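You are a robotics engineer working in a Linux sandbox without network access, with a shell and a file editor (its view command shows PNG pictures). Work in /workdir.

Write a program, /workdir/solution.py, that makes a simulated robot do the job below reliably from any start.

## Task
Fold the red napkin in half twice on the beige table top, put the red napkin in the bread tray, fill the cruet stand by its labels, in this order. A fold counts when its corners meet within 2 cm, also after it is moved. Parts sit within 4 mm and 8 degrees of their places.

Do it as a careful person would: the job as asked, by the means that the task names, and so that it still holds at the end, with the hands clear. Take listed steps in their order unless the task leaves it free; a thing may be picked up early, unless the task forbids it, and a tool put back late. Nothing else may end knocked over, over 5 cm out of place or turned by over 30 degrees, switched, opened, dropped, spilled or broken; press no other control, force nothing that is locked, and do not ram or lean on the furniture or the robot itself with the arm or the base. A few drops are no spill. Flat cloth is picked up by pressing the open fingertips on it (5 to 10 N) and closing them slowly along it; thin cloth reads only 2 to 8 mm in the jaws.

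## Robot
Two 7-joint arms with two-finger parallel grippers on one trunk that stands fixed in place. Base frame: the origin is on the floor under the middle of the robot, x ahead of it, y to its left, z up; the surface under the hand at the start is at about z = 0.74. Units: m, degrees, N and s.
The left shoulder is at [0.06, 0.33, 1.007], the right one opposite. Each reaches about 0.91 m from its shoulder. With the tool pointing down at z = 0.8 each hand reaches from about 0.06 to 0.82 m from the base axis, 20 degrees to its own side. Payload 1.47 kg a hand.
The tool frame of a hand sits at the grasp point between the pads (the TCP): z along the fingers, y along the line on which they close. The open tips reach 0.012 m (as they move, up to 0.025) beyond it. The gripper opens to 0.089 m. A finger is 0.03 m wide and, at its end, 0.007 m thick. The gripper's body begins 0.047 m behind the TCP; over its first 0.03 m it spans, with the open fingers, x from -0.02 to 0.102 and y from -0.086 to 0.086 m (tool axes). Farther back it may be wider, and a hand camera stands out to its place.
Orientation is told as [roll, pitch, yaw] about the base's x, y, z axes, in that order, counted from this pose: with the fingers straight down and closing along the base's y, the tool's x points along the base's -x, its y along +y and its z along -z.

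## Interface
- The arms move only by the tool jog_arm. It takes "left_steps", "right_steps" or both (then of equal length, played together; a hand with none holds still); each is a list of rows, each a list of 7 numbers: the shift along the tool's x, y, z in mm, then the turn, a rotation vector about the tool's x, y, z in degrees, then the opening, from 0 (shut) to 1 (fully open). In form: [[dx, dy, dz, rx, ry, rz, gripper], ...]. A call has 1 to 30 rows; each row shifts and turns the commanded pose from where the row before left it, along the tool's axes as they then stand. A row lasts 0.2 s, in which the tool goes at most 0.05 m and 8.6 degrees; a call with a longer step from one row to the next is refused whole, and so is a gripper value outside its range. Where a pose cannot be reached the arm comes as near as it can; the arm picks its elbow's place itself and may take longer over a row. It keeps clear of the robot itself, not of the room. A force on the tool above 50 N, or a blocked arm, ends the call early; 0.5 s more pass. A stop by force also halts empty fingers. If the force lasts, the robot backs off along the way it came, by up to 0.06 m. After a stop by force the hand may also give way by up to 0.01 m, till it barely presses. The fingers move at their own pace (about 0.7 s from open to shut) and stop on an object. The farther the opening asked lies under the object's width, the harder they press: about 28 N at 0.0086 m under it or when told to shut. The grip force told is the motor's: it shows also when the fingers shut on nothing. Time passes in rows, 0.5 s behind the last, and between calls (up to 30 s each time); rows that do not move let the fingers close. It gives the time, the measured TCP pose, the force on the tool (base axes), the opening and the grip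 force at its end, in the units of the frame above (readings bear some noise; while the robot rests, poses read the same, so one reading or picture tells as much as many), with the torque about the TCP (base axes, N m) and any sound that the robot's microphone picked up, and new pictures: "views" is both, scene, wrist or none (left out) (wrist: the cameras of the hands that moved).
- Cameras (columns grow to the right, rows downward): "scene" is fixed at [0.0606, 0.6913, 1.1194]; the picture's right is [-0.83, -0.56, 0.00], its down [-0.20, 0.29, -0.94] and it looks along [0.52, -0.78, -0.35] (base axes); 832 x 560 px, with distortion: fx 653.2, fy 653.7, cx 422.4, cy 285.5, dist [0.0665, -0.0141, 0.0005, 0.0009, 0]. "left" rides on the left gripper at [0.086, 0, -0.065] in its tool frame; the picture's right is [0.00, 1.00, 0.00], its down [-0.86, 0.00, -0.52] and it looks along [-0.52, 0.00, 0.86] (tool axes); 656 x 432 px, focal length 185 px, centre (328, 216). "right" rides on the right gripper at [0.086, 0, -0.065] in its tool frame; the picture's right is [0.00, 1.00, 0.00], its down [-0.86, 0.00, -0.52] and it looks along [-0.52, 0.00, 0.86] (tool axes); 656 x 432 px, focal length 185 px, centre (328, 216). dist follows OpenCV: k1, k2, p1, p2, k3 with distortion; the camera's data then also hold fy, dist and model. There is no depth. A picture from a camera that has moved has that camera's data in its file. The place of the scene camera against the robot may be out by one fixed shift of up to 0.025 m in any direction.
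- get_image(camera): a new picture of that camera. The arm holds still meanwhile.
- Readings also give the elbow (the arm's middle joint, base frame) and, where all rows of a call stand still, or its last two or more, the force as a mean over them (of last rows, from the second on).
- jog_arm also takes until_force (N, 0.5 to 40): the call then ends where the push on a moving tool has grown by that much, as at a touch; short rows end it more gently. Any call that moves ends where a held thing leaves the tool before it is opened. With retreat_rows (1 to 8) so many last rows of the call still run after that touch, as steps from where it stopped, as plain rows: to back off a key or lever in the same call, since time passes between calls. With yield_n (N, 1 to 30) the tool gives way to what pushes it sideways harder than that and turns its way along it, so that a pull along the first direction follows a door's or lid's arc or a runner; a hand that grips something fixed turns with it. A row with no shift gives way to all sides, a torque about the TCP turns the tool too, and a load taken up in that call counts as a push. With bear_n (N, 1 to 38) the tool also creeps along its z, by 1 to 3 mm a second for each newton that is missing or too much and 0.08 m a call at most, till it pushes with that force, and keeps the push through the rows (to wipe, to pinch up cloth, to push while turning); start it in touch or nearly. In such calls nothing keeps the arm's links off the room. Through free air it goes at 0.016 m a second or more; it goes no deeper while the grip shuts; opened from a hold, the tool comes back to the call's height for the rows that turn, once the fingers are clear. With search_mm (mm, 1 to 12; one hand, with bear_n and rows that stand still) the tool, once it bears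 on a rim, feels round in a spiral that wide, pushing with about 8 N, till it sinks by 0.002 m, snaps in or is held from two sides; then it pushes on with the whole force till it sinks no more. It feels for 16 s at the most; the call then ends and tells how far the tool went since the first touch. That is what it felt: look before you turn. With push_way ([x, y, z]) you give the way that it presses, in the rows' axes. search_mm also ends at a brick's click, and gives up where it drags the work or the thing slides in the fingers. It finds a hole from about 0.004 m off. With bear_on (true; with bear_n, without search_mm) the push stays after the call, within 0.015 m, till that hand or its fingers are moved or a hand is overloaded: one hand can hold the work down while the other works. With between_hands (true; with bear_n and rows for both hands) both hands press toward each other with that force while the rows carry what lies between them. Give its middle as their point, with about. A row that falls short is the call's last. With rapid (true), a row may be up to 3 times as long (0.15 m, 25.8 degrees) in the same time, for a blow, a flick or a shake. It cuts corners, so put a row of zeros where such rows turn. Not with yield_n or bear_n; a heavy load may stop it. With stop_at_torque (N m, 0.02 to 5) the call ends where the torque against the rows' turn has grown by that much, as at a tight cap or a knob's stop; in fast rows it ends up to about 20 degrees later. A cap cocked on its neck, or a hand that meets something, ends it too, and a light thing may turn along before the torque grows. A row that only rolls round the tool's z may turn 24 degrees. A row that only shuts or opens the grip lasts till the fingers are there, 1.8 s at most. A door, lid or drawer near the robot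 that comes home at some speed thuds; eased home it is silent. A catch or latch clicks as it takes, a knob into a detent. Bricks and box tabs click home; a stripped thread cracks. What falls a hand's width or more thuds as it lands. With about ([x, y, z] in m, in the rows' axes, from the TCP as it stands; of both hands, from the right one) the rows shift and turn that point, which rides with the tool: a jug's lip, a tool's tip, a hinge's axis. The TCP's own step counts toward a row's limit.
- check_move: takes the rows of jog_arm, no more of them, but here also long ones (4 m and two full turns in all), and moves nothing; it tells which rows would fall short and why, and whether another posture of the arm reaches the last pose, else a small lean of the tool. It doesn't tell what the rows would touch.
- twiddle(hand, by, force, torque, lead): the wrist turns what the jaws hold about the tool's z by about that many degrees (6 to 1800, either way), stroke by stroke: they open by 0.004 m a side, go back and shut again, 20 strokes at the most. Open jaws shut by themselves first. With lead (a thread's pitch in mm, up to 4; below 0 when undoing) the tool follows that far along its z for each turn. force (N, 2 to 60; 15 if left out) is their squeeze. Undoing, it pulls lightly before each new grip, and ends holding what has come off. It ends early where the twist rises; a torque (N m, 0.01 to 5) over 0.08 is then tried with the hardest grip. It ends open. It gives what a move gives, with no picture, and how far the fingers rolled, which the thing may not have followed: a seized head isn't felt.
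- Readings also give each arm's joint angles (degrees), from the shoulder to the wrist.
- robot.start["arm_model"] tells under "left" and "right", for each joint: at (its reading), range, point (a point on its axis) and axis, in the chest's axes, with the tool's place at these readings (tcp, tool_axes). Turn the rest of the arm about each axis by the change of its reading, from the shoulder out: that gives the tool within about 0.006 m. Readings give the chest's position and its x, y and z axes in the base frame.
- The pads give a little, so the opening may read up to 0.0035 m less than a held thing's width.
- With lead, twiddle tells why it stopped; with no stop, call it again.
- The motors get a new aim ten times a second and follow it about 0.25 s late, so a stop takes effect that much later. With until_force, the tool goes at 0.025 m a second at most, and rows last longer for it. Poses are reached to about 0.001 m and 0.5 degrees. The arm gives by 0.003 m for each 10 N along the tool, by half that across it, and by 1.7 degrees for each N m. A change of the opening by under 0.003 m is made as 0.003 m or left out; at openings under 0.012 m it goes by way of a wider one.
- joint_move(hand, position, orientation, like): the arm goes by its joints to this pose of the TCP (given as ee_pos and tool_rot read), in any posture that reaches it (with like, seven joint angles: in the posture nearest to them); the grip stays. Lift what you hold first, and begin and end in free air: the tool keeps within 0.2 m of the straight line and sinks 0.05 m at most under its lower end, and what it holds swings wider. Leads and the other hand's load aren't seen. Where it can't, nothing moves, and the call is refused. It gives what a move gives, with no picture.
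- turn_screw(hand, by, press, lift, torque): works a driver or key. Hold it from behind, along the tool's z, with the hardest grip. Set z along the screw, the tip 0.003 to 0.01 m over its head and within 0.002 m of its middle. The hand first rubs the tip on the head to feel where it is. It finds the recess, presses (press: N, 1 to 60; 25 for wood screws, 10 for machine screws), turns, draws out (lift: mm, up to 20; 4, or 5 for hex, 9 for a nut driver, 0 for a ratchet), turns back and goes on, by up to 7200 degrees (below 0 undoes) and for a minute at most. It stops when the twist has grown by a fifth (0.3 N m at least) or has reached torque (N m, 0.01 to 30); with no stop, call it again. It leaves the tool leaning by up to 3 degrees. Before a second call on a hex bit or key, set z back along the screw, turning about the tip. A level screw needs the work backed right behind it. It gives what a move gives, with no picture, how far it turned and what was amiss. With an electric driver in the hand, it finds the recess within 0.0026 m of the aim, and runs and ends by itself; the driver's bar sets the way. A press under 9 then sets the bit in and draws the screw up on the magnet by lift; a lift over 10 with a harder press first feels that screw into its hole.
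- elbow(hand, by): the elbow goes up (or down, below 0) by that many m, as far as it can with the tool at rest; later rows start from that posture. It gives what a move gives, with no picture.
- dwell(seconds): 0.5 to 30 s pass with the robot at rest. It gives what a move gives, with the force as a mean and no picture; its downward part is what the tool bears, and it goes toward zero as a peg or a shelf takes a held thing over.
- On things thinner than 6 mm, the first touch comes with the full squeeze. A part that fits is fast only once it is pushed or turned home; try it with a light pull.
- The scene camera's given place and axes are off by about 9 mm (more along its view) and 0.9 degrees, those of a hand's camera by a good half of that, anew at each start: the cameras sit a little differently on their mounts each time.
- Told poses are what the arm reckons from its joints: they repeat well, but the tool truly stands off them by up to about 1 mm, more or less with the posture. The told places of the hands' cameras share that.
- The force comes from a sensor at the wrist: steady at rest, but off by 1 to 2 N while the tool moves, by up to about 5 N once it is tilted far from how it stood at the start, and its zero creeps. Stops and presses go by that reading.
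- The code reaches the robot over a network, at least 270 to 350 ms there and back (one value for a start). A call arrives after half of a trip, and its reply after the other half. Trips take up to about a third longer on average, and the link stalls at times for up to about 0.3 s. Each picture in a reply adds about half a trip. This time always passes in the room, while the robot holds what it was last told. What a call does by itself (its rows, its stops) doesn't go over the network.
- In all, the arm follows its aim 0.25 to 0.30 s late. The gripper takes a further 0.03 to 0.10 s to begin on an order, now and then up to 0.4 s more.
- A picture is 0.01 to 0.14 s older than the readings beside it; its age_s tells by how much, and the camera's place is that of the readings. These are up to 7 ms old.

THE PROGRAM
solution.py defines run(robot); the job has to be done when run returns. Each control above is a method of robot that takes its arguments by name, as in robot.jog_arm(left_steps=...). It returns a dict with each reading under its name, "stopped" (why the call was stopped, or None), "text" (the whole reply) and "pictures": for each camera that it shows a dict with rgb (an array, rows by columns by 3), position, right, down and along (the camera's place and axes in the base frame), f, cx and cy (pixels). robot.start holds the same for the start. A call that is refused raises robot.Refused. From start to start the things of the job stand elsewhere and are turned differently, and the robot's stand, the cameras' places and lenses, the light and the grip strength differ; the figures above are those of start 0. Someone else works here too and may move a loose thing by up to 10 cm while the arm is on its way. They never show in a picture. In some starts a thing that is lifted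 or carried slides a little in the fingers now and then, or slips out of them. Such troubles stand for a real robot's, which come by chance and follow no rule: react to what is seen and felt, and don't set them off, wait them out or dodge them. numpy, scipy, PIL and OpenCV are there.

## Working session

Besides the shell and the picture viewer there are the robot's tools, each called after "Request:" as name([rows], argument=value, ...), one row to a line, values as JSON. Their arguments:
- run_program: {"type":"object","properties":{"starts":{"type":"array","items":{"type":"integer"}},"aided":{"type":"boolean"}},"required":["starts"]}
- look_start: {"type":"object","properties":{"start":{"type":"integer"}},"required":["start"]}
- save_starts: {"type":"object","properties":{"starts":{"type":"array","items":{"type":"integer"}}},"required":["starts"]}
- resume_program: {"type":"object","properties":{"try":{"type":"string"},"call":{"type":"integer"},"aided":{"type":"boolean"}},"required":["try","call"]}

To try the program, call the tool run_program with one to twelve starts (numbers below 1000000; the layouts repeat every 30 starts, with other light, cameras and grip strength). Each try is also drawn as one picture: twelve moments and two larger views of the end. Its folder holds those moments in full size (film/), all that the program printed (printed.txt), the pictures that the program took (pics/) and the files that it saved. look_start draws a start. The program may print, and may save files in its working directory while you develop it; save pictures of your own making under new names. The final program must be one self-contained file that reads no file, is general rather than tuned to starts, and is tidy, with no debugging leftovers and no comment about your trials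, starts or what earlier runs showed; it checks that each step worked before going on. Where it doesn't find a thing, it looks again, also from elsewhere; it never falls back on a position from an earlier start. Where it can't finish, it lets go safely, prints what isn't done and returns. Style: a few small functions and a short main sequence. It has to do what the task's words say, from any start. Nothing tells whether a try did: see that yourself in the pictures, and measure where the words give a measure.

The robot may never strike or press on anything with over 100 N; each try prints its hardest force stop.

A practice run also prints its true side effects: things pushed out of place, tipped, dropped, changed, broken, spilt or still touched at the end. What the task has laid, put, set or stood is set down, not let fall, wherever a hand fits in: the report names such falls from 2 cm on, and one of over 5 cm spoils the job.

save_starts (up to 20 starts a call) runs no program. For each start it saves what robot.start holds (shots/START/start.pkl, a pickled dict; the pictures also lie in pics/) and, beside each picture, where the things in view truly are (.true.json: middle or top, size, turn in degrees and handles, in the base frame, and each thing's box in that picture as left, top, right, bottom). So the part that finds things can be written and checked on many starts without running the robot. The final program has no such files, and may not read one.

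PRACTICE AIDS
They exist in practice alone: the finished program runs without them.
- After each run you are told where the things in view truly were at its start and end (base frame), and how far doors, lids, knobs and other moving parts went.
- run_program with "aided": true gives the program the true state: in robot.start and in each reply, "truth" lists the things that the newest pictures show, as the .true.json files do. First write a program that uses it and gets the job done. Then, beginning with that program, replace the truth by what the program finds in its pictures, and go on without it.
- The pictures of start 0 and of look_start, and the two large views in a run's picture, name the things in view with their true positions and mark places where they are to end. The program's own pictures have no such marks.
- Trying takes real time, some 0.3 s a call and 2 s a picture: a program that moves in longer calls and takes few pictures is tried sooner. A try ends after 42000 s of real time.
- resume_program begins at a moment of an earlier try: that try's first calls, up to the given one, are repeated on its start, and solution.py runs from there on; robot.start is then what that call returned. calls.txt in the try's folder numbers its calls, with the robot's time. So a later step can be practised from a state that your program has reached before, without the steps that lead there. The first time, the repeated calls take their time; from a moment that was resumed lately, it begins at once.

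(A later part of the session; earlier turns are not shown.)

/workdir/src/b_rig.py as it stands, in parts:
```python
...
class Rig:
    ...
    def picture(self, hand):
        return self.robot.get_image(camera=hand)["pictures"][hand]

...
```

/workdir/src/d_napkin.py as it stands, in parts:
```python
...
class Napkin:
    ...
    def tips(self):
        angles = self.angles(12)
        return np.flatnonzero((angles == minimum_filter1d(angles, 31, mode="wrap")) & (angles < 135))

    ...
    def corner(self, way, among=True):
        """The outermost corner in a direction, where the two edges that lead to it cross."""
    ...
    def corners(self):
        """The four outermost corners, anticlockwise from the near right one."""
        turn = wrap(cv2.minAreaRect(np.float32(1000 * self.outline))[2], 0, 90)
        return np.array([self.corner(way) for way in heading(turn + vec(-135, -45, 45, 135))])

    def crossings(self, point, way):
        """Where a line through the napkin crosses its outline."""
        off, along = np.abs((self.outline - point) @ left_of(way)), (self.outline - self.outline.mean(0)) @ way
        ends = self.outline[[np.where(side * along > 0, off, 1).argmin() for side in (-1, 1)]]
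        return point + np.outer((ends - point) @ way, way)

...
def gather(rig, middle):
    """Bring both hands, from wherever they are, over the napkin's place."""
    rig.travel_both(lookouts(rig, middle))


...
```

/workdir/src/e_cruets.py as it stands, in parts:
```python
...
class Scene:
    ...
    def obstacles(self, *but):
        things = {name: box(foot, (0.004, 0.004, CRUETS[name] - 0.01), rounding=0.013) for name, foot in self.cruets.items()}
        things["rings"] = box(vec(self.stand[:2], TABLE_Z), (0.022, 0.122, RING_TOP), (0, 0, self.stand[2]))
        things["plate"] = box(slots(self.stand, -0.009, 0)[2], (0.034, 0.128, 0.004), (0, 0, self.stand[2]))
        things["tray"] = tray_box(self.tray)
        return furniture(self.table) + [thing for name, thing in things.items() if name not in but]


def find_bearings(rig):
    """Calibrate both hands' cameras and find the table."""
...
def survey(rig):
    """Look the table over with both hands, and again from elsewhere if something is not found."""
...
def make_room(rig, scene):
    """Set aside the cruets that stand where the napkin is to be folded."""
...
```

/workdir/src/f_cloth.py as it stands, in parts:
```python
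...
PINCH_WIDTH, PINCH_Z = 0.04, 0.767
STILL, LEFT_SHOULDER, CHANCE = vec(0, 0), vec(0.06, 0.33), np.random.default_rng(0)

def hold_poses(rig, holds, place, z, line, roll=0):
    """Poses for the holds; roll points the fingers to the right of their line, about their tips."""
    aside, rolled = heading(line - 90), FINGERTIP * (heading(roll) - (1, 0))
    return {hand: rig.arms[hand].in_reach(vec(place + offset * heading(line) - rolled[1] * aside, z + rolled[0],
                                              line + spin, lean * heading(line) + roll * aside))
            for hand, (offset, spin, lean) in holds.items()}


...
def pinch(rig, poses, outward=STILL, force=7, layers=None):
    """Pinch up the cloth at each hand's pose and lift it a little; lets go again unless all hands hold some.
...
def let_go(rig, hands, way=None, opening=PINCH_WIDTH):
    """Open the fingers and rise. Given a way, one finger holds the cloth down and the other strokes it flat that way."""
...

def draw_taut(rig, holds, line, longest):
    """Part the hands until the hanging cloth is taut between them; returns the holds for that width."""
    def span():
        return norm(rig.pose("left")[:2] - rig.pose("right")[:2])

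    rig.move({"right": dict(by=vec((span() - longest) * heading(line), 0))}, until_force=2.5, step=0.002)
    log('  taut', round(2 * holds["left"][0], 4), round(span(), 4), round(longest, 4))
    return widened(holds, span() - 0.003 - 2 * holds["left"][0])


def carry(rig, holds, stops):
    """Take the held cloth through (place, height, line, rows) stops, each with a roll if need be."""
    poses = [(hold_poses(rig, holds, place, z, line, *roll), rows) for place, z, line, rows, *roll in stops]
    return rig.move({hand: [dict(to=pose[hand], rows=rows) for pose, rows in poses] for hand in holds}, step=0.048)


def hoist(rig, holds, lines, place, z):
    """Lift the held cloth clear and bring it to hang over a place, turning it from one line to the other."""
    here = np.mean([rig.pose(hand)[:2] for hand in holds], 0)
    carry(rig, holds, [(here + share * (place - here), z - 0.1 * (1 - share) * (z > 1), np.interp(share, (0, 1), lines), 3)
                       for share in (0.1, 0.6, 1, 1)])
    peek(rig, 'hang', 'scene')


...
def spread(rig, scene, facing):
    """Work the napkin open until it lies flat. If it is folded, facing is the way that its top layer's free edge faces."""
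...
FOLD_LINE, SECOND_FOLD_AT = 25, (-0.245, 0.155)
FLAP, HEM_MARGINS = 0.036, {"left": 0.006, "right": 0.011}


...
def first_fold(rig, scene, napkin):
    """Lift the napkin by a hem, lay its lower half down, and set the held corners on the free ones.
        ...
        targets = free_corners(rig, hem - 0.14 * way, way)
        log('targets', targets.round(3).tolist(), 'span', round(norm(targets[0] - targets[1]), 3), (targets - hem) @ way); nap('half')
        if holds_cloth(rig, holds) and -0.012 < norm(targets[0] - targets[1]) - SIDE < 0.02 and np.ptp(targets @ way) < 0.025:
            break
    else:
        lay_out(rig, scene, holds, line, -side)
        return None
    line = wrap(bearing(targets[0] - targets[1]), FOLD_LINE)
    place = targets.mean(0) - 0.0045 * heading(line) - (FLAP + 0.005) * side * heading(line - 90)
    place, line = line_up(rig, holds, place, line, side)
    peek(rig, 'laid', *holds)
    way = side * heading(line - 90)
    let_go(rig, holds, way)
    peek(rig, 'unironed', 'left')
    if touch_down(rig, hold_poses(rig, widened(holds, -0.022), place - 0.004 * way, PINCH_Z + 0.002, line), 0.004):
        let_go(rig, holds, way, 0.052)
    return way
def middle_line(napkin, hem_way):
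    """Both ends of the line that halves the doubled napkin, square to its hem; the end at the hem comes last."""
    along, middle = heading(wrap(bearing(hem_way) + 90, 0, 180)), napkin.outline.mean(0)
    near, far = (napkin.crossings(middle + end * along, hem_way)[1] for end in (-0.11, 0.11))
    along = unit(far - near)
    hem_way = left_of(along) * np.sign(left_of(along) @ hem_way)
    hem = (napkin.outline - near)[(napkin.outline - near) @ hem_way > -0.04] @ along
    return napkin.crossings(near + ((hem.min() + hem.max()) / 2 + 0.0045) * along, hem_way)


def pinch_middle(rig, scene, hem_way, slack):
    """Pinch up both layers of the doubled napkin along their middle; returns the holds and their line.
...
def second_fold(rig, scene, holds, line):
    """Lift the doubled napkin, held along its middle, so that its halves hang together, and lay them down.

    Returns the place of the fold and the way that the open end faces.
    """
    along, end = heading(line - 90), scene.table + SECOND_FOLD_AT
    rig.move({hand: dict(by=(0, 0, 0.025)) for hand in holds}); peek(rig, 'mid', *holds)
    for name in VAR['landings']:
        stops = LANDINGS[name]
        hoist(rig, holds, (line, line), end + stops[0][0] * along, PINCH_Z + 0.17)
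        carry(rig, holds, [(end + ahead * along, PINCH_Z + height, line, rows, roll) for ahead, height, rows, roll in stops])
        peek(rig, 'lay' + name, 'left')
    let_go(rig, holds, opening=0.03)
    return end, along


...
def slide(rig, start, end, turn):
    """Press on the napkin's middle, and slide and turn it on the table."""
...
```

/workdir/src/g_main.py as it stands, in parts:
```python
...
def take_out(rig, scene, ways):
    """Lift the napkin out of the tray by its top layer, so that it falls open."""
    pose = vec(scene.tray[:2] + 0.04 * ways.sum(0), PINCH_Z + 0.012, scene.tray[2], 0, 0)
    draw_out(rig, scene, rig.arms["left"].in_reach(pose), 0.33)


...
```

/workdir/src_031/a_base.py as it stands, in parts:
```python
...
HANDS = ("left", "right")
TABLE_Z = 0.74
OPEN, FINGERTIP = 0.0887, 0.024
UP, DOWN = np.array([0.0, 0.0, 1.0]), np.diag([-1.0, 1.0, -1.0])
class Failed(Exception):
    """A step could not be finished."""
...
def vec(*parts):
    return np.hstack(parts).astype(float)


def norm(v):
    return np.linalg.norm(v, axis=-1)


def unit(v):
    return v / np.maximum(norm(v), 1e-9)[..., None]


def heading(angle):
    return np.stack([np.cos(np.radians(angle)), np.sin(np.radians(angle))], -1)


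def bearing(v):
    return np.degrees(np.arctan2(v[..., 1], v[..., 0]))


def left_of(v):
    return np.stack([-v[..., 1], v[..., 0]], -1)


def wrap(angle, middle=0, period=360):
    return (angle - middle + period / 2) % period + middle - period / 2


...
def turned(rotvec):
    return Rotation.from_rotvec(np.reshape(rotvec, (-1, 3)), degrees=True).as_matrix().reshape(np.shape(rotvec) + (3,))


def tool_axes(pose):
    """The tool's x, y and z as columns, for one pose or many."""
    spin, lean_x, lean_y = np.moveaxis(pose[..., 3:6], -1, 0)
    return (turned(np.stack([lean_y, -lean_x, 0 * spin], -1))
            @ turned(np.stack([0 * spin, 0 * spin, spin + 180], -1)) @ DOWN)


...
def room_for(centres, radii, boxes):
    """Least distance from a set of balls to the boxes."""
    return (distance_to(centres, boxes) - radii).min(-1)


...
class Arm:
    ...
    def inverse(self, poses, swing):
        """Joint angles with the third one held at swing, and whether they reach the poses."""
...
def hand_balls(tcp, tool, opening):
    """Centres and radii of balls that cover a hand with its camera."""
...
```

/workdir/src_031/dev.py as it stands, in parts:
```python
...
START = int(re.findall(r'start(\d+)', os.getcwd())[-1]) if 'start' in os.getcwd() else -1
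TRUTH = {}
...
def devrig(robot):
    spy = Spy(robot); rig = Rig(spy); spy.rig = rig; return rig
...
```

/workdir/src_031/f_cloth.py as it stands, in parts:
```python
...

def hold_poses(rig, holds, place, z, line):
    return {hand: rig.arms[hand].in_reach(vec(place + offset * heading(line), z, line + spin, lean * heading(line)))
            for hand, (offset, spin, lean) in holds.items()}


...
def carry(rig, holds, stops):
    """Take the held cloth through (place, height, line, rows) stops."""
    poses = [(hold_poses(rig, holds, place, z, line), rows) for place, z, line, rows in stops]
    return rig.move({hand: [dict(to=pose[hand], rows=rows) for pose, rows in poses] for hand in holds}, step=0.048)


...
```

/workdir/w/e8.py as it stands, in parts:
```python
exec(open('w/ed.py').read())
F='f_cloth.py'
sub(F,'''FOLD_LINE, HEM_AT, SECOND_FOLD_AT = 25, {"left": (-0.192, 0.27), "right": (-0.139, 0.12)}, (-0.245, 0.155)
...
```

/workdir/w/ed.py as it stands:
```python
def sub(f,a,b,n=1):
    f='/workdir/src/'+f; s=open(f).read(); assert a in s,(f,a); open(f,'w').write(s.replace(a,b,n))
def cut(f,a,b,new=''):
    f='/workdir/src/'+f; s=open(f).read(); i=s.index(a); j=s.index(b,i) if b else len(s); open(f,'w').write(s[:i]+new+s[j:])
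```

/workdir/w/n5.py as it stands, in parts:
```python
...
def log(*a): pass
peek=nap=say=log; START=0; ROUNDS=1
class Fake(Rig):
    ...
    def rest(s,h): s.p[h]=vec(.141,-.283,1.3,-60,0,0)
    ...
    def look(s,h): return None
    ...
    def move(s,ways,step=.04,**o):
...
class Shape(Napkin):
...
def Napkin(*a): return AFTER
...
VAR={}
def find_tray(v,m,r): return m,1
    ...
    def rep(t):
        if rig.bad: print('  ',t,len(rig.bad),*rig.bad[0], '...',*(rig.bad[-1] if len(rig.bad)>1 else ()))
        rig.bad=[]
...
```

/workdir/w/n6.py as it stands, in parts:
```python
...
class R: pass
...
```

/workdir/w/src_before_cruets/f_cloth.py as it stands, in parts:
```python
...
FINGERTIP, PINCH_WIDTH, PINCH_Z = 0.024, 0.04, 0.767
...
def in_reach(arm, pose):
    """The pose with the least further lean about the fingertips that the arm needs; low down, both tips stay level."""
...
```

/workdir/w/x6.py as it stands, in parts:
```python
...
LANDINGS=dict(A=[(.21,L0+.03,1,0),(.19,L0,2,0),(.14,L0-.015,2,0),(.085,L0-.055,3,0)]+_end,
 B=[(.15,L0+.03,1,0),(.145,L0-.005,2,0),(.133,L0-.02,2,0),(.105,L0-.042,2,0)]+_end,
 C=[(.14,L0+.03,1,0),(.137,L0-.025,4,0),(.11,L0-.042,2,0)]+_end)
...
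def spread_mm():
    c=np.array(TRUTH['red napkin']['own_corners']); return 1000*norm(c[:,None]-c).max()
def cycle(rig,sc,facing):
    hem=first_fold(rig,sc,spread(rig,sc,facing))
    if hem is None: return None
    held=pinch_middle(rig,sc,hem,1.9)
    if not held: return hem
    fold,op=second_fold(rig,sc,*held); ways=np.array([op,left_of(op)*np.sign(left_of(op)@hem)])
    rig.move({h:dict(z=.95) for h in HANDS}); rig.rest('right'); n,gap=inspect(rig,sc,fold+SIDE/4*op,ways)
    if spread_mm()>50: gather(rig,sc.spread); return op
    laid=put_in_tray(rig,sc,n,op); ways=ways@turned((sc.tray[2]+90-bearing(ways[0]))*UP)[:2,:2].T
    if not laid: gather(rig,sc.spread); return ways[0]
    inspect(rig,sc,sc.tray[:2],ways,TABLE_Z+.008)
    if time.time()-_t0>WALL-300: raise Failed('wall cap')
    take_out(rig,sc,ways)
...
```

View /workdir/w/a.jpg

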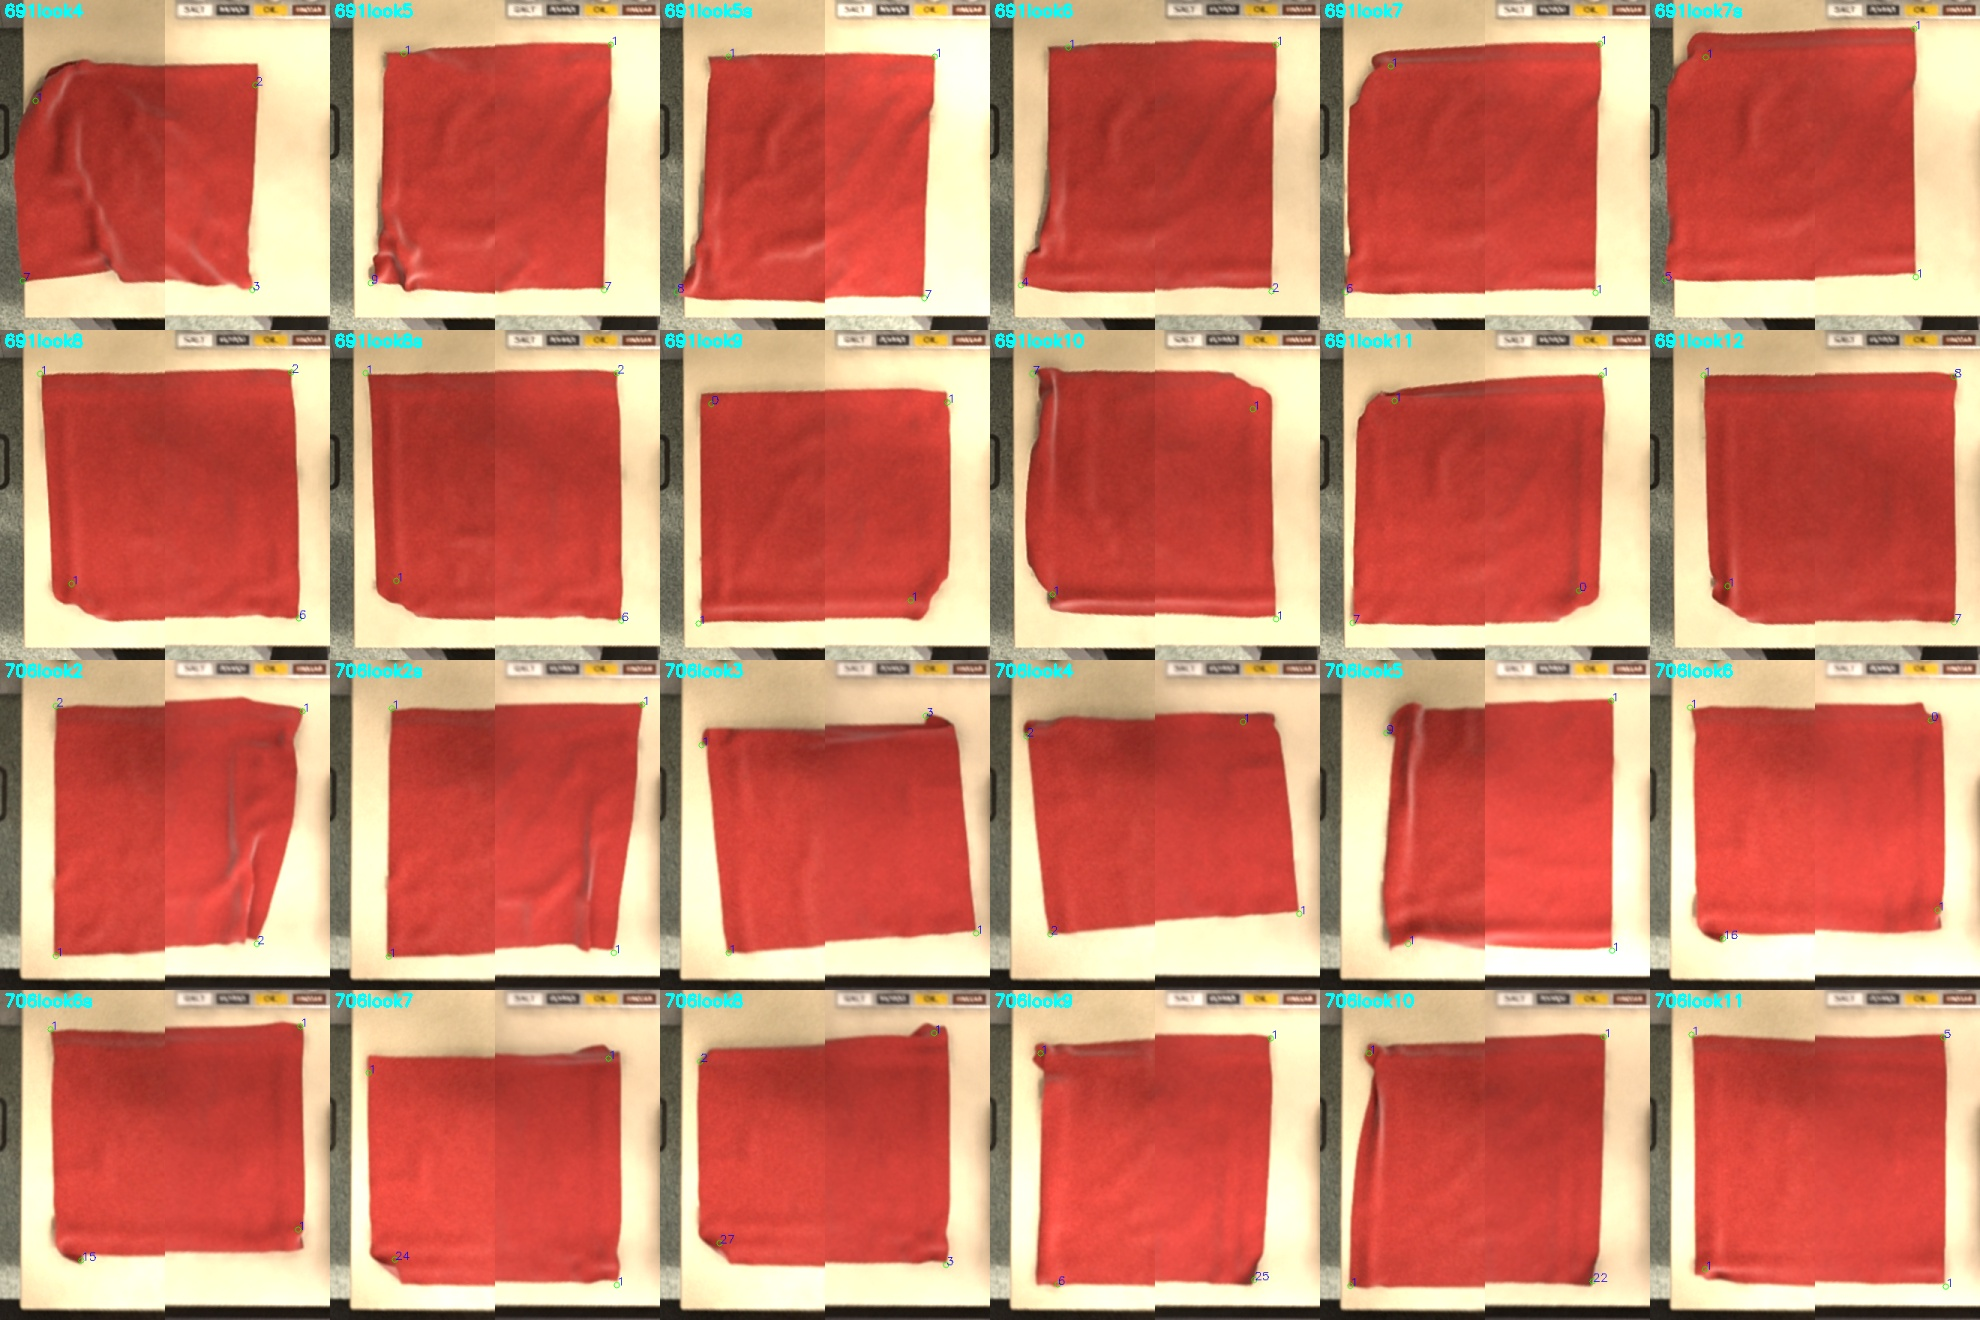

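```bash
cd /workdir && cat w/n5.py; cat src/c_find.py | sed -n 95,174p
```

```text
# dry run of the cloth steps with a kinematic stand-in
__name__='x'; exec(open('w/n6.py').read())
def log(*a): pass
peek=nap=say=log; START=0; ROUNDS=1
class Fake(Rig):
    calls=0
    def __init__(s,st):
        s.arms={h:Arm(st,h) for h in HANDS}; s.opening=dict.fromkeys(HANDS,OPEN); s.p={}; s.scene=None; s.bad=[]; s.robot=s; s.w=.05
    def pose(s,h): return s.p[h].copy()
    def rest(s,h): s.p[h]=vec(.141,-.283,1.3,-60,0,0)
    def width(s,h): return s.w
    def travel(s,h,p): s.p[h]=p
    def joints(s,h): return np.zeros(7)
    def look(s,h): return None
    picture=look
    def move(s,ways,step=.04,**o):
        ways={h:w if isinstance(w,list) else [w] for h,w in ways.items()}
        for pts in itertools.zip_longest(*ways.values(),fillvalue={}):
            a=dict(s.p)
            if 'opening' in pts[0]: s.w=max(pts[0]['opening'],.004)
            for h,p in zip(ways,pts): s.p[h]=waypoint(vec(s.p[h],0),p)[:6]
            for f in (.5,1):
                P={h:a[h]+f*(s.p[h]-a[h]) for h in HANDS}
                for h in ways:
                    arm=s.arms[h]; q,ok=arm.inverse(P[h][None],0); c=arm.clearance(q,.04,furniture(s.scene.table))[0]
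                    e=norm(arm.forward(q)[0][0]-P[h][:3]); c2=room_for(*hand_balls(P[h][:3],tool_axes(P[h]),min(s.w,.088)),s.scene.obstacles())
                    if (not ok[0] and (e>.004 or q[0,3]<22)) or c<0 or c2<0: s.bad.append((h[0],(P[h]-vec(s.scene.table,0,0,0,0)).round(2).tolist(),'q',q[0,[3,5,6]].round().tolist(),'e%.0f c%.0f %.0f'%(1e3*e,1e3*c,1e3*c2)))
                    if P[h][2]<.772 and f==1 and o.get('bear_n') and abs(tool_axes(P[h])[2,1])>.08: s.bad.append((h[0],'unlevel',P[h].round(2).tolist()))
                (l,r),(rr,_)=(hand_balls(P[h][:3],tool_axes(P[h]),.04) for h in HANDS); g=(norm(l[:,None]-rr)-r[:,None]-r).min()
                if g<.02: s.bad.append(('gap',round(float(g),3),P['left'].round(2).tolist(),P['right'].round(2).tolist()))
Real=Napkin
class Shape(Napkin):
    def __init__(s,c,a,b,turn):
        k=c+np.array([(-a,-b),(a,-b),(a,b),(-a,b),(-a,-b)])/2@np.array([heading(turn),heading(turn+90)])
        s.outline=np.concatenate([np.linspace(p,q,int(norm(p-q)/.002),endpoint=False) for p,q in zip(k,k[1:])]); s.area=a*b/SIDE**2
if len(sys.argv)>2: exec(open('w/%s.py'%sys.argv[2]).read())
def Napkin(*a): return AFTER
def free_corners(rig,place,way):
    u=unit(rig.p['left'][:2]-rig.p['right'][:2]); h=.161
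    return np.array([place+.14*way+h*u,place+.14*way-h*u])
def overhang(*a): return 0
VAR={}
def find_tray(v,m,r): return m,1
seen=set()
for s in eval(sys.argv[1]):
    th=L[s]; st=load(f'shots/{s}/start.pkl'); rig=Fake(st); rig.sc=sc=rig.scene=mk(th); rig.out=[]; T=sc.table; sc.spread=spread_place(T)
    if tuple(T) in seen and len(sys.argv)<4: continue
    seen.add(tuple(T)); make_room(rig,sc)
    def home(): rig.p=lookouts(rig,spread_place(T))
    def rep(t):
        if rig.bad: print('  ',t,len(rig.bad),*rig.bad[0], '...',*(rig.bad[-1] if len(rig.bad)>1 else ()))
        rig.bad=[]
    print(s,T,(sc.tray[:2]-T).round(2))
    sq=Shape(spread_place(T),.322,.322,0); ends=norm(sq.corners()[:,None]-sq.outline).argmin(1)
    for side in ():
        ch,inw=hem_spots(sq,*ends[[side,side-3]],1); plan=plan_pinches(rig,sc,ch); home()
        if plan: shake_out(rig,sc,*plan,inw); rig.move({h:dict(to=p) for h,p in lookouts(rig,spread_place(T)).items()}); rep('H%d'%side)
        else: print('   H%d infeasible'%side)
    home(); hem=first_fold(rig,sc,sq); print('   F1','LR'[int(hem[1]<0)]); rep('F1')
    mid=hem_place(T,hem)-.08*hem; half=Shape(mid,.325,.16,FOLD_LINE); AFTER=Shape(T+SECOND_FOLD_AT+.075*heading(25),.15,.155,FOLD_LINE)
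    look=lambda *a: half; hem_gaps=lambda *a: vec(0,0); corner_gap=lambda *a: 0
    home(); held=pinch_middle(rig,sc,hem,1); rep('mid')
    for nm in 'DEABC':
        VAR['landings']=nm; fold,op=second_fold(rig,sc,*held); rep('F2'+nm)
    ways=np.array([op,left_of(op)*np.sign(left_of(op)@hem)]); rig.move({h:dict(z=.95) for h in HANDS}); rig.rest('right'); inspect(rig,sc,fold+.08*op,ways); rep('inspect')
    n=AFTER; AFTER=Shape(sc.tray[:2]-.25*heading(sc.tray[2]-90),.155,.15,sc.tray[2]); VAR['tray']=[(.006,.003)]; put_in_tray(rig,sc,n,op); rig.bad=[b for b in rig.bad if b[1]=='unlevel' or b[0]=='gap' or int(b[-1].split()[1][1:])<0 or int(b[-1].split()[0][1:])>4]; rep('tray')
    ways=ways@turned((sc.tray[2]+90-bearing(ways[0]))*UP)[:2,:2].T; inspect(rig,sc,sc.tray[:2],ways); rep('trayA'); take_out(rig,sc,ways); rig.bad=[b for b in rig.bad if b[1]=='unlevel' or b[0]=='gap' or int(b[-1].split()[1][1:])<0 or int(b[-1].split()[0][1:])>4]; rep('out')
def slots(stand, x=0.0, z=RING_FLOOR):
    """The five places along the stand, from left to right."""
    return placed(stand[None], np.array([(x, RING_PITCH * (2 - i), z) for i in range(5)]))[0]


def find_stand(views, middle, reach):
    """The stand's middle ring and its turn, from the rims of the rings and the frames of the labels."""
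    parts = []
    for y in RING_PITCH * np.arange(-2, 3):
        parts.append(circle(vec(0, y, RING_TOP), 0.0185, 8))
        parts.append(segments([[(x, y - 0.014, 0.004), (x, y + 0.014, 0.004)] for x in (-0.0265, -0.0405)], 2))
        parts.append(segments([[(-0.03, y + s, 0.004), (-0.037, y + s, 0.004)] for s in (-0.022, 0.022)], 2))
    return find_shape(views, parts, middle, reach, (0.003, 0.003, 1.5))


def read_labels(views, stand):
    """Which ring belongs to each cruet, from the colours of the labels."""
    points = slots(stand, -0.0335, 0.004)[:, None] + np.outer(np.linspace(-0.017, 0.017, 9), vec(heading(stand[2] + 90), 0))
    seen = np.concatenate([view.sees(points) for view in views], 1)
    colours = np.concatenate([view.sample(view.colours, points) for view in views], 1)
    misfit = [(likeness(colours, colour) * seen).sum(1) / np.maximum(seen.sum(1), 1) for colour in LABEL_COLOURS.values()]
    return dict(zip(LABEL_COLOURS, linear_sum_assignment(misfit, maximize=True)[1]))


def likeness(colours, colour):
    return np.exp(-0.5 * norm((colours - colour) / (vec(0.33, 0.07, 0.09) + vec(0, 0.2, 0.2) * np.abs(colour))) ** 2)


def cap_outline(feet, height, wider=0.0):
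    """Points and tangents round the caps of cruets that stand with their feet at these points."""
    points, tangents = circle((height - 0.0045) * UP, (0.0135 if height == SHORT else 0.0085) + wider, 12)
    return feet[:, None] + points, tangents


def cap_contrast(view, feet, height, margin):
    """How much cooler in colour than its surroundings the place of each cap is, from -1 to 1."""
    inner, outer = (view.sample(view.warmth, cap_outline(feet, height, wider)[0]) for wider in (-margin, margin))
    return np.tanh((outer - inner) / 0.12).mean(1)


def cap_fit(view, feet, height):
    """How well a cap seen from close by fits at each place."""
    rim, beside = (edge_score([view], lambda _: cap_outline(feet, height, wider)) for wider in (0, 0.003))
    return cap_contrast(view, feet, height, 0.0015) + rim - 0.5 * beside


def cruet_signs(views, feet, name):
    """How well the cap, the sides and the colour of a cruet show at each place; near views count most."""
    values, weights, height = [], [], CRUETS[name]
    for view in views:
        towards = unit(view.position - feet - 0.04 * UP) * (1, 1, 0)
        levels, across = np.outer(vec(0.28, 0.43, 0.58) * height, UP), 0.0155 * np.cross(UP, unit(towards))
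        front = (feet + 0.014 * unit(towards))[:, None] + levels
        sides = np.concatenate([(feet + side * across)[:, None] + levels for side in (-1, 1)], 1)
        values.append([cap_contrast(view, feet, height, 0.003), edge_score([view], lambda _: (sides, UP)),
                       likeness(view.sample(view.colours, front), BODY_COLOURS[name]).mean(1)])
        slant = view.sees(front).all(1) * np.clip(4 * norm(towards) - 0.5, 0, 1)
        weights.append(np.minimum(0.33 / norm(view.position - feet), 1) ** 2
                       * [view.sees(cap_outline(feet, height, 0.003)[0]).all(1), slant, slant])
    return (np.array(values) * weights).sum(0) / np.maximum(np.sum(weights, 0), 1)


def find_cruets(views, table, stand, rings, tray):
    """The feet of the cruets that stand upright on the table or, partly hidden, in the stand."""
    feet = at_height(table + grid(np.arange(-0.37, 0.22, 0.004), np.arange(-0.35, 0.355, 0.004)), TABLE_Z)
    free = (norm(feet[:, None] - slots(stand)).min(1) > 0.032) & (distance_to(feet + 0.018 * UP, [tray_box(tray)]) > 0.004)
    feet = np.concatenate([feet[free], slots(stand)])
    scores, found = {}, {}
    for name in CRUETS:
        cap, sides, colour = cruet_signs(views, feet, name)
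        scores[name] = (1.3 * cap + 0.55 * sides + 0.4 * colour) * np.minimum(colour + 0.6, 1)
        scores[name][rings[name] - 5] += 0.21
    while scores:
        name = max(scores, key=lambda name: scores[name].max())
        score = scores.pop(name)
        log('  cruet', name, feet[score.argmax()], round(score.max(), 2))
        if score.max() > 0.75:
            found[name] = feet[score.argmax()]
            scores = {other: score * (norm(feet - found[name]) > 0.028) for other, score in scores.items()}
    return found
```

```bash
cd /workdir && rm -rf src_032 && cp -r src src_032 && python3 - <<'E'
exec(open('w/ed.py').read())
sub('f_cloth.py','''    for name in VAR['landings']:
        stops = LANDINGS[name]
        hoist(rig, holds, (line, line), end + stops[0][0] * along, PINCH_Z + 0.17)
        carry(rig, holds, [(end + ahead * along, PINCH_Z + height, line, rows, roll) for ahead, height, rows, roll in stops])
        peek(rig, 'lay' + name, 'left')
    let_go(rig, holds, opening=0.03)
''','''    hoist(rig, holds, (line, line), end + 0.21 * along, PINCH_Z + 0.17)
    carry(rig, holds, [(end + ahead * along, PINCH_Z + height, line, rows) for ahead, height, rows in LANDING])
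    peek(rig, 'layA', 'left')
    let_go(rig, holds, opening=0.03)
''')
sub('f_cloth.py','''FLAP, HEM_MARGINS = 0.036, {"left": 0.006, "right": 0.011}
''','''FLAP, HEM_MARGINS = 0.036, {"left": 0.006, "right": 0.007}
LANDING = [(0.19, 0.14, 2), (0.14, 0.125, 2), (0.085, 0.085, 3), (0.015, 0.02, 5), (0, 0.006, 2)]
''')
sub('f_cloth.py','''targets.mean(0) - 0.0045 * heading(line)''','''targets.mean(0) - (0.008 if way[1] > 0 else 0.0045) * heading(line)''')
sub('f_cloth.py','''/ 2 + 0.0045) * along''','''/ 2 + 0.006) * along''')
sub('f_cloth.py','''def hold_poses(rig, holds, place, z, line, roll=0):
    """Poses for the holds; roll points the fingers to the right of their line, about their tips."""
    aside, rolled = heading(line - 90), FINGERTIP * (heading(roll) - (1, 0))
    return {hand: rig.arms[hand].in_reach(vec(place + offset * heading(line) - rolled[1] * aside, z + rolled[0],
                                              line + spin, lean * heading(line) + roll * aside))
''','''def hold_poses(rig, holds, place, z, line):
    return {hand: rig.arms[hand].in_reach(vec(place + offset * heading(line), z, line + spin, lean * heading(line)))
''')
sub('f_cloth.py','''stops, each with a roll if need be."""
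    poses = [(hold_poses(rig, holds, place, z, line, *roll), rows) for place, z, line, rows, *roll in stops]''','''stops."""
    poses = [(hold_poses(rig, holds, place, z, line), rows) for place, z, line, rows in stops]''')
sub('f_cloth.py','''def draw_taut(''','''def graze(rig, hand, pose, shift):
    """Draw the top layer along with the shut fingertips, which stay at the pose's height, just off the table."""
    rig.move({hand: [dict(to=pose, by=(0, 0, 0.035), opening=0.004), dict(rows=1), dict(to=pose, by=(0, 0, 0.008))]})
    rig.move({hand: [dict(to=pose, rows=2), dict(rows=2)]})
    log('  GRAZE', hand, 'dz', round(1000 * (rig.pose(hand)[2] - pose[2]), 1), 'F', rig.reading[hand + '_wrist_force'], pose.round(3))
    rig.move({hand: [dict(by=vec(shift, 0), rows=norm(shift) / 0.006), dict(rows=2), dict(by=(0, 0, 0.04), rows=2)]})


def draw_taut(''')
E
cat > w/x7.py <<'E'
LAB=[0,1,2,3]; CNT=dict(n=0,f=0,t=0); CAP=6000
def truth(): return np.array(TRUTH['red napkin']['own_corners'])[LAB]
def spread_mm(): c=truth(); return 1000*norm(c[:,None]-c).max()
def timecap():
    if time.time()-_t0>CAP: raise Failed('wall cap')
_fc=free_corners
def free_corners(rig,place,way):
    r=_fc(rig,place,way); c=np.array(TRUTH['red napkin']['own_corners']); o=np.argsort(c[:,2]); T,B=(sorted(p,key=lambda i:c[i,0]) for p in (o[2:],o[:2]))
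    LAB[:]=[T[1],B[1],B[0],T[0]]; return r
def state(tag,ways,*more): log('ST',tag,round(spread_mm()),repr((truth()@np.block([[ways.T,np.zeros((2,1))],[0,0,1]])*1000).round().tolist()),*more)
def touch(rig,at,z,tag):
    pose=rig.arms['left'].in_reach(vec(at,z+FINGERTIP+.004,rig.pose('left')[3],0,0))
    rig.move({'left':[dict(to=pose,by=(0,0,.04),opening=.004),dict(to=pose)]}); rig.move({'left':dict(rows=9)},bear_n=2.5)
    log('TOUCH',tag,round(1000*(rig.pose('left')[2]-pose[2]+.004),1),rig.reading['left_wrist_force']); rig.move({'left':dict(by=(0,0,.05))})
def fix_hem(rig,hem):
    along=heading(wrap(bearing(hem)+90,0,180)); ways=np.array([along,hem])
    for hand,t,b,e in (('left',0,1,1),('right',3,2,-1)):
        for _ in range(2):
            rig.robot.tag='hem'; rig.picture(hand); c=truth()[:,:2]; d=c[b]-c[t]-.004*hem
            if not .008<norm(d)<.09: break
            state('hem0',ways); h=(1.5,2.5,.5)[(START+CNT['f'])%3]; CNT['f']+=1; d=unit(d)*min(norm(d),.045)
            graze(rig,hand,rig.arms[hand].in_reach(vec(c[t]-.018*hem-.02*e*along,TABLE_Z+h/1000+FINGERTIP,rig.pose(hand)[3],0,0)),d)
            rig.picture(hand); state('hem1',ways,'G',h,(ways@d*1000).round().tolist(),t)
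def close_look(rig,sc,ways,tag):
    middle=truth()[1:3,:2].mean(0)-.078*ways.sum(0)
    for height in (.82,.85,.89):
        pose=rig.arms['left'].in_reach(vec(middle+(.015,.1)@ways,height,bearing(ways[0]),0,0))
        if room_for(*hand_balls(pose[:3],tool_axes(pose),.03),sc.obstacles())>.008: break
    far=norm(rig.pose('left')[:2]-pose[:2])>.11
    rig.move({'left':[dict(to=pose,z=max(pose[2],.87),opening=.004)]*int(far)+[dict(to=pose,opening=.004)]})
    rig.robot.tag='close'+tag; rig.picture('left')
def pin_poses(rig,top,D,way,h,floor):
    arm=rig.arms['left']; spin=wrap(bearing(way)+90,bearing(top-arm.shoulder[:2])+45,180); out=[]
    for g in np.linspace(D+.005,.014,max(1,int((D-.009)/.0045))+1):
        p=vec(0,0,0,spin,-np.degrees(np.arcsin(h/(g+.007)))*way); R=tool_axes(p)
        p[:3]=vec(top+D*way,floor)-R@vec(0,np.sign(R[:2,1]@way)*(g/2+.007),FINGERTIP-1.3*g*g); out.append((p,g))
    return out
KINDS=[('G',4.5),('P',4),('G',3),('G',6),('P',2.5),('G',1.5),('P',5.5)]
def nudges(rig,sc,ways,floor,tag,most,least=1):
    close_look(rig,sc,ways,tag); state(tag,ways)
    for i in range(most):
        timecap(); c=truth()[:,:2]@ways.T; low=c[1:]
        goal=vec(low[:,0].max()-.007,(low[:,1].max()+low[:,1].min())/2); d=goal-c[0]
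        if spread_mm()>95 or (norm(d)<.008 and i>=least): break
        if norm(d)<.008: d=vec(-.012,0)
        d=unit(d)*min(norm(d),.035); kind,h=KINDS[(START+CNT['n'])%7]; CNT['n']+=1; D=low[:,0].max()-c[0,0]
        if kind=='P':
            ps=pin_poses(rig,(c[0]-(0,.02))@ways,min(D,.045),ways[0],h/1000,floor) if D>.0135 else None
            if ps and rig.arms['left'].inverse(np.array([p for p,g in ps]),0)[1].all() and min(room_for(*hand_balls(p[:3],tool_axes(p),g),sc.obstacles()[:0]+[o for o in sc.obstacles() if norm(o[0][:2]-sc.tray[:2])>.01]) for p,g in ps)>.008:
                p,g=ps[0]; rig.move({'left':[dict(to=p,by=(0,0,.045),opening=g),dict(to=p,by=(0,0,.004),rows=2)]})
                rig.move({'left':[dict(rows=6)]+[dict(by=q[:3]-o[:3],spin=q[3],lean=q[4:],opening=g) for (o,_),(q,g) in zip(ps,ps[1:])]+[dict(rows=2)]},bear_n=4)
                log('  PIN dz',round(1000*(rig.pose('left')[2]-ps[-1][0][2]),1),rig.reading['left_wrist_force'],rig.reading['left_moment'],rig.width('left'))
                rig.move({'left':dict(by=(0,0,.045),rows=2)}); d=vec(ps[0][1]-.014,0)
            else: kind='G'
        if kind=='G':
            graze(rig,'left',rig.arms['left'].in_reach(vec((c[0]-(.022,.02))@ways,floor+h/1000+FINGERTIP,bearing(ways[0]),0,0)),d@ways)
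        close_look(rig,sc,ways,tag); state('nudged',ways,kind,h,(d*1000).round().tolist(),tag)
GRIPS=[('along',.04,.011),('across',.04,-.002),('along',.03,.011),('along',.04,.006)]
def grip_fold(rig,sc,middle,way,grip,floor):
    global PINCH_WIDTH
    kind,width,depth=grip; holds={'left':(0,90*(kind=='along'),0)}
    for _ in range(2):
        rig.move({'left':dict(to=rig.arms['left'].in_reach(vec(middle+.05*way,.96,sc.tray[2]+holds['left'][1],0,0)),opening=OPEN)})
        rig.robot.tag='slid'; napkin=Napkin([rig.look('left')],middle,floor+.003)
        ends=np.array([napkin.corner(way+side*left_of(way)) for side in (-1,1)]); line=bearing(ends[1]-ends[0])
        at=max(napkin.crossings(ends.mean(0),way),key=lambda e:e@way)-depth*way
        PINCH_WIDTH=width
        ok=pinch(rig,hold_poses(rig,holds,at,PINCH_Z+.003+floor-TABLE_Z,line),heading(line-90)*(kind!='along'),10,('left',0,.02)); PINCH_WIDTH=.04
        if ok: return holds
        depth+=.006
    raise Failed('no grip')
def release(rig,holds,grip):
    if grip[0]=='along' and CNT['t']%3: let_go(rig,holds,STILL,grip[1])
    else: let_go(rig,holds,opening=.03)
def into_tray(rig,sc,ways):
    way=heading(sc.tray[2]-90); middle=sc.tray[:2]; line=sc.tray[2]; grip=GRIPS[(START+CNT['t'])%4]; CNT['t']+=1
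    holds=grip_fold(rig,sc,middle-.25*way,way,grip,TABLE_Z); state('gripped',ways,grip,rig.width('left'))
    high=PINCH_Z+(.07 if grip[0]=='along' else .08)
    carry(rig,holds,[(middle-.15*way,high,line,5),(middle-.06*way,high,line,6)]); peek(rig,'over','scene'); state('over',ways)
    carry(rig,holds,[(middle+.02*way,PINCH_Z+.04,line,6),(middle+.072*way,PINCH_Z+.02,line,4),(middle+.072*way,PINCH_Z+.01,line,2)])
    peek(rig,'laid','left'); state('laid',ways,'stroke',bool(CNT['t']%3)); release(rig,holds,grip)
def out_of_tray(rig,sc,ways):
    way=heading(sc.tray[2]-90); line=sc.tray[2]; end=sc.tray[:2]-.18*way; grip=GRIPS[0]
    holds=grip_fold(rig,sc,sc.tray[:2],way,grip,TABLE_Z+.004); state('grippedT',ways,grip,rig.width('left'))
    carry(rig,holds,[(sc.tray[:2]-.02*way,PINCH_Z+.15,line,6),(sc.tray[:2]-.08*way,PINCH_Z+.22,line,3),(end-.21*way,PINCH_Z+.19,line,8),(end-.21*way,PINCH_Z+.17,line,3)])
    peek(rig,'hang','scene'); state('hang',ways)
    carry(rig,holds,[(end-a*way,PINCH_Z+h,line,r) for a,h,r in LANDING]); peek(rig,'laid','left'); state('laidout',ways); release(rig,holds,grip)
def cycle(rig,sc,facing):
    hem=first_fold(rig,sc,spread(rig,sc,facing))
    if hem is None: return None
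    fix_hem(rig,hem)
    held=pinch_middle(rig,sc,hem,1.9)
    if not held: return hem
    fold,op=second_fold(rig,sc,*held); ways=np.array([op,left_of(op)*np.sign(left_of(op)@hem)])
    rig.move({h:dict(z=.9) for h in HANDS}); rig.rest('right')
    nudges(rig,sc,ways,TABLE_Z,'F2',3)
    if spread_mm()>70: gather(rig,sc.spread); return op
    touch(rig,fold+.2*op,TABLE_Z,'table')
    rig.move({'left':dict(to=vec(fold+.03*op,.97,0,0,0),opening=OPEN)}); rig.robot.tag='top'; views=[rig.look('left')]; corners=Napkin(views,fold+.08*op).corners()
    tray,fit=find_tray(views,sc.tray,(.02,.02,9)); log('tray',sc.tray,tray,fit)
    if fit>.4: sc.tray=tray
    way=heading(sc.tray[2]-90); facing=max(left_of(unit(corners-np.roll(corners,-1,0))),key=lambda out:-out@op)
    slide(rig,corners.mean(0),sc.tray[:2]-.25*way,wrap(bearing(way)-bearing(facing)))
    ways=ways@turned((sc.tray[2]+90-bearing(ways[0]))*UP)[:2,:2].T; rig.picture('left'); state('slid',ways)
    while True:
        timecap(); into_tray(rig,sc,ways); nudges(rig,sc,ways,TABLE_Z+.004,'tray',4)
        if CNT['t']==1: touch(rig,sc.tray[:2]-.03*ways.sum(0),TABLE_Z+.004,'traycloth')
        if spread_mm()>80: take_out(rig,sc,ways); return None
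        out_of_tray(rig,sc,ways); nudges(rig,sc,ways,TABLE_Z,'out',3)
        if spread_mm()>80: gather(rig,sc.spread); return ways[0]
def run(robot):
    global WALL
    rig=devrig(robot); spy=rig.robot; WALL=CAP-1200
    try:
        spy.tag='cal'; find_bearings(rig)
        sc=make_room(rig,survey(rig)); log('ROOM t',rig.reading['time']); gather(rig,sc.spread); facing=None
        for j in range(9): facing=cycle(rig,sc,facing)
    except Exception: log(traceback.format_exc())
E
python3 - <<'E'
s=open('/workdir/w/n5.py').read()
i=s.index("    for nm in 'DEABC':")
s=s[:i]+'''    fold,op=second_fold(rig,sc,*held); rep('F2')
    ways=np.array([op,left_of(op)*np.sign(left_of(op)@hem)]); rig.move({h:dict(z=.9) for h in HANDS}); rig.rest('right')
    def setc(mid,ways): TRUTH['red napkin']=dict(own_corners=[vec(mid+(.078-b,.078)@ways,.745).tolist() for b in (.025,0,0,.01)])
    def trim(): rig.bad=[b for b in rig.bad if b[1]=='unlevel' or b[0]=='gap' or int(b[-1].split()[1][1:])<0 or int(b[-1].split()[0][1:])>4]
    setc(fold+.08*op,ways); nudges(rig,sc,ways,TABLE_Z,'F2',4); touch(rig,fold+.2*op,TABLE_Z,'t'); rep('nudge')
    rig.move({'left':dict(to=vec(fold+.03*op,.97,0,0,0),opening=OPEN)}); way=heading(sc.tray[2]-90); slide(rig,fold+.08*op,sc.tray[:2]-.25*way,wrap(bearing(way)-bearing(-op))); rep('slide')
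    ways=ways@turned((sc.tray[2]+90-bearing(ways[0]))*UP)[:2,:2].T
    for _ in range(2):
        AFTER=Shape(sc.tray[:2]-.25*way,.155,.15,sc.tray[2]); into_tray(rig,sc,ways); trim(); rep('in')
        setc(sc.tray[:2],ways); nudges(rig,sc,ways,TABLE_Z+.004,'F2',3); trim(); rep('nudgeT')
        AFTER=Shape(sc.tray[:2],.155,.15,sc.tray[2]); out_of_tray(rig,sc,ways); trim(); rep('out')
        setc(sc.tray[:2]-.26*way,ways); nudges(rig,sc,ways,TABLE_Z,'F2',2); rep('nudgeO')
'''
s=s.replace("s.w=.05\n","s.w=.05; s.reading=__import__('collections').defaultdict(int)\n",1).replace("START=0;","START=0; TRUTH={}; _t0=time.time();")
open('/workdir/w/n9.py','w').write(s)
E
time python3 w/n9.py '[0,2,5,11,13,17,22,23,3,16]' x7 all 2>&1 | cut -c1-230
```

```text
0 [ 0.66 -0.05] [-0.23 -0.2 ]
   F1 L
   nudge 5 l unlevel [0.52, 0.21, 0.77, 113.57, -5.69, -2.48] ... l unlevel [0.53, 0.22, 0.77, 113.57, -10.06, -4.39]
   nudgeO 5 l unlevel [0.37, 0.07, 0.77, 1.0, 0.11, -6.21] ... l unlevel [0.37, 0.08, 0.77, 1.0, 0.19, -10.98]
   nudgeO 5 l unlevel [0.37, 0.07, 0.77, 1.0, 0.15, -8.55] ... l unlevel [0.37, 0.08, 0.77, 1.0, 0.26, -15.18]
2 [0.61 0.05] [-0.21 -0.14]
   F1 R
   nudge 5 l unlevel [0.52, 0.2, 0.77, 112.49, -5.73, -2.37] ... l unlevel [0.52, 0.21, 0.77, 112.49, -10.15, -4.2]
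   nudgeO 5 l unlevel [0.47, 0.22, 0.77, -2.0, -0.22, -6.2] ... l unlevel [0.47, 0.23, 0.77, -2.0, -0.38, -10.97]
   nudgeO 5 l unlevel [0.47, 0.23, 0.77, -2.0, -0.3, -8.54] ... l unlevel [0.47, 0.24, 0.77, -2.0, -0.53, -15.17]
5 [ 0.71 -0.05] [-0.19 -0.15]
   F1 L
   nudge 5 l unlevel [0.57, 0.21, 0.77, 113.57, -5.69, -2.48] ... l unlevel [0.58, 0.22, 0.77, 113.57, -10.06, -4.39]
   nudgeO 5 l unlevel [0.45, 0.12, 0.77, 3.0, 0.32, -6.2] ... l unlevel [0.45, 0.13, 0.77, 3.0, 0.57, -10.97]
   nudgeO 5 l unlevel [0.45, 0.12, 0.77, 3.0, 0.45, -8.54] ... l unlevel [0.45, 0.13, 0.77, 3.0, 0.79, -15.16]
11 [ 0.61 -0.05] [-0.17 -0.2 ]
   F1 L
   nudge 5 l unlevel [0.47, 0.21, 0.77, 113.57, -5.69, -2.48] ... l unlevel [0.48, 0.22, 0.77, 113.57, -10.06, -4.39]
   nudgeO 5 l unlevel [0.44, 0.08, 0.77, -10.0, -1.08, -6.11] ... l unlevel [0.44, 0.09, 0.77, -10.0, -1.91, -10.81]
   nudgeO 5 l unlevel [0.44, 0.08, 0.77, -10.0, -1.48, -8.42] ... l unlevel [0.44, 0.09, 0.77, -10.0, -2.64, -14.95]
13 [0.56 0.  ] [-0.14 -0.21]
   F1 R
   nudge 5 l unlevel [0.47, 0.15, 0.77, -67.51, -5.73, -2.37] ... l unlevel [0.47, 0.16, 0.77, -67.51, -10.15, -4.2]
   nudgeO 5 l unlevel [0.47, 0.11, 0.77, 1.0, 0.11, -6.21] ... l unlevel [0.47, 0.12, 0.77, 1.0, 0.19, -10.98]
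   nudgeO 5 l unlevel [0.47, 0.11, 0.77, 1.0, 0.15, -8.55] ... l unlevel [0.47, 0.12, 0.77, 1.0, 0.26, -15.18]
17 [0.71 0.05] [-0.22 -0.18]
   F1 L
   nudge 5 l unlevel [0.57, 0.31, 0.77, 113.57, -5.69, -2.48] ... l unlevel [0.58, 0.32, 0.77, 113.57, -10.06, -4.39]
   nudgeO 5 l unlevel [0.44, 0.19, 0.77, -2.0, -0.22, -6.2] ... l unlevel [0.44, 0.2, 0.77, -2.0, -0.38, -10.97]
   nudgeO 5 l unlevel [0.44, 0.19, 0.77, -2.0, -0.3, -8.54] ... l unlevel [0.44, 0.2, 0.77, -2.0, -0.53, -15.17]
22 [0.71 0.1 ] [-0.24 -0.13]
   F1 L
   nudge 5 l unlevel [0.57, 0.36, 0.77, 113.57, -5.69, -2.48] ... l unlevel [0.58, 0.37, 0.77, 113.57, -10.06, -4.39]
   nudgeO 5 l unlevel [0.41, 0.29, 0.77, 0.0, -0.0, -6.21] ... l unlevel [0.41, 0.3, 0.77, 0.0, -0.0, -10.98]
   nudgeO 5 l unlevel [0.41, 0.29, 0.77, 0.0, -0.0, -8.55] ... l unlevel [0.41, 0.3, 0.77, 0.0, -0.0, -15.18]
23 [0.61 0.  ] [-0.22 -0.18]
   F1 R
   nudge 5 l unlevel [0.52, 0.15, 0.77, 112.49, -5.73, -2.37] ... l unlevel [0.52, 0.16, 0.77, 112.49, -10.15, -4.2]
   nudgeO 5 l unlevel [0.44, 0.13, 0.77, 0.0, 0.0, -6.21] ... l unlevel [0.44, 0.14, 0.77, 0.0, 0.0, -10.98]
   nudgeO 5 l unlevel [0.44, 0.14, 0.77, 0.0, 0.0, -8.55] ... l unlevel [0.44, 0.15, 0.77, 0.0, 0.0, -15.18]
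3 [ 0.66 -0.05] [-0.2  -0.21]
   F1 L
   nudge 5 l unlevel [0.52, 0.21, 0.77, 113.57, -5.69, -2.48] ... l unlevel [0.53, 0.22, 0.77, 113.57, -10.06, -4.39]
   nudgeO 5 l unlevel [0.42, 0.06, 0.77, -4.0, -0.43, -6.19] ... l unlevel [0.42, 0.07, 0.77, -4.0, -0.77, -10.95]
   nudgeO 5 l unlevel [0.42, 0.06, 0.77, -4.0, -0.6, -8.53] ... l unlevel [0.42, 0.07, 0.77, -4.0, -1.06, -15.15]
16 [0.56 0.  ] [-0.23 -0.18]
   F1 R
   nudge 5 l unlevel [0.47, 0.15, 0.77, -67.51, -5.73, -2.37] ... l unlevel [0.47, 0.16, 0.77, -67.51, -10.15, -4.2]
   nudgeO 5 l unlevel [0.38, 0.14, 0.77, 1.0, 0.11, -6.21] ... l unlevel [0.38, 0.15, 0.77, 1.0, 0.19, -10.98]
   nudgeO 5 l unlevel [0.38, 0.14, 0.77, 1.0, 0.15, -8.55] ... l unlevel [0.38, 0.15, 0.77, 1.0, 0.26, -15.18]
real	1m13.922s
user	1m13.803s
sys	0m0.225s
```

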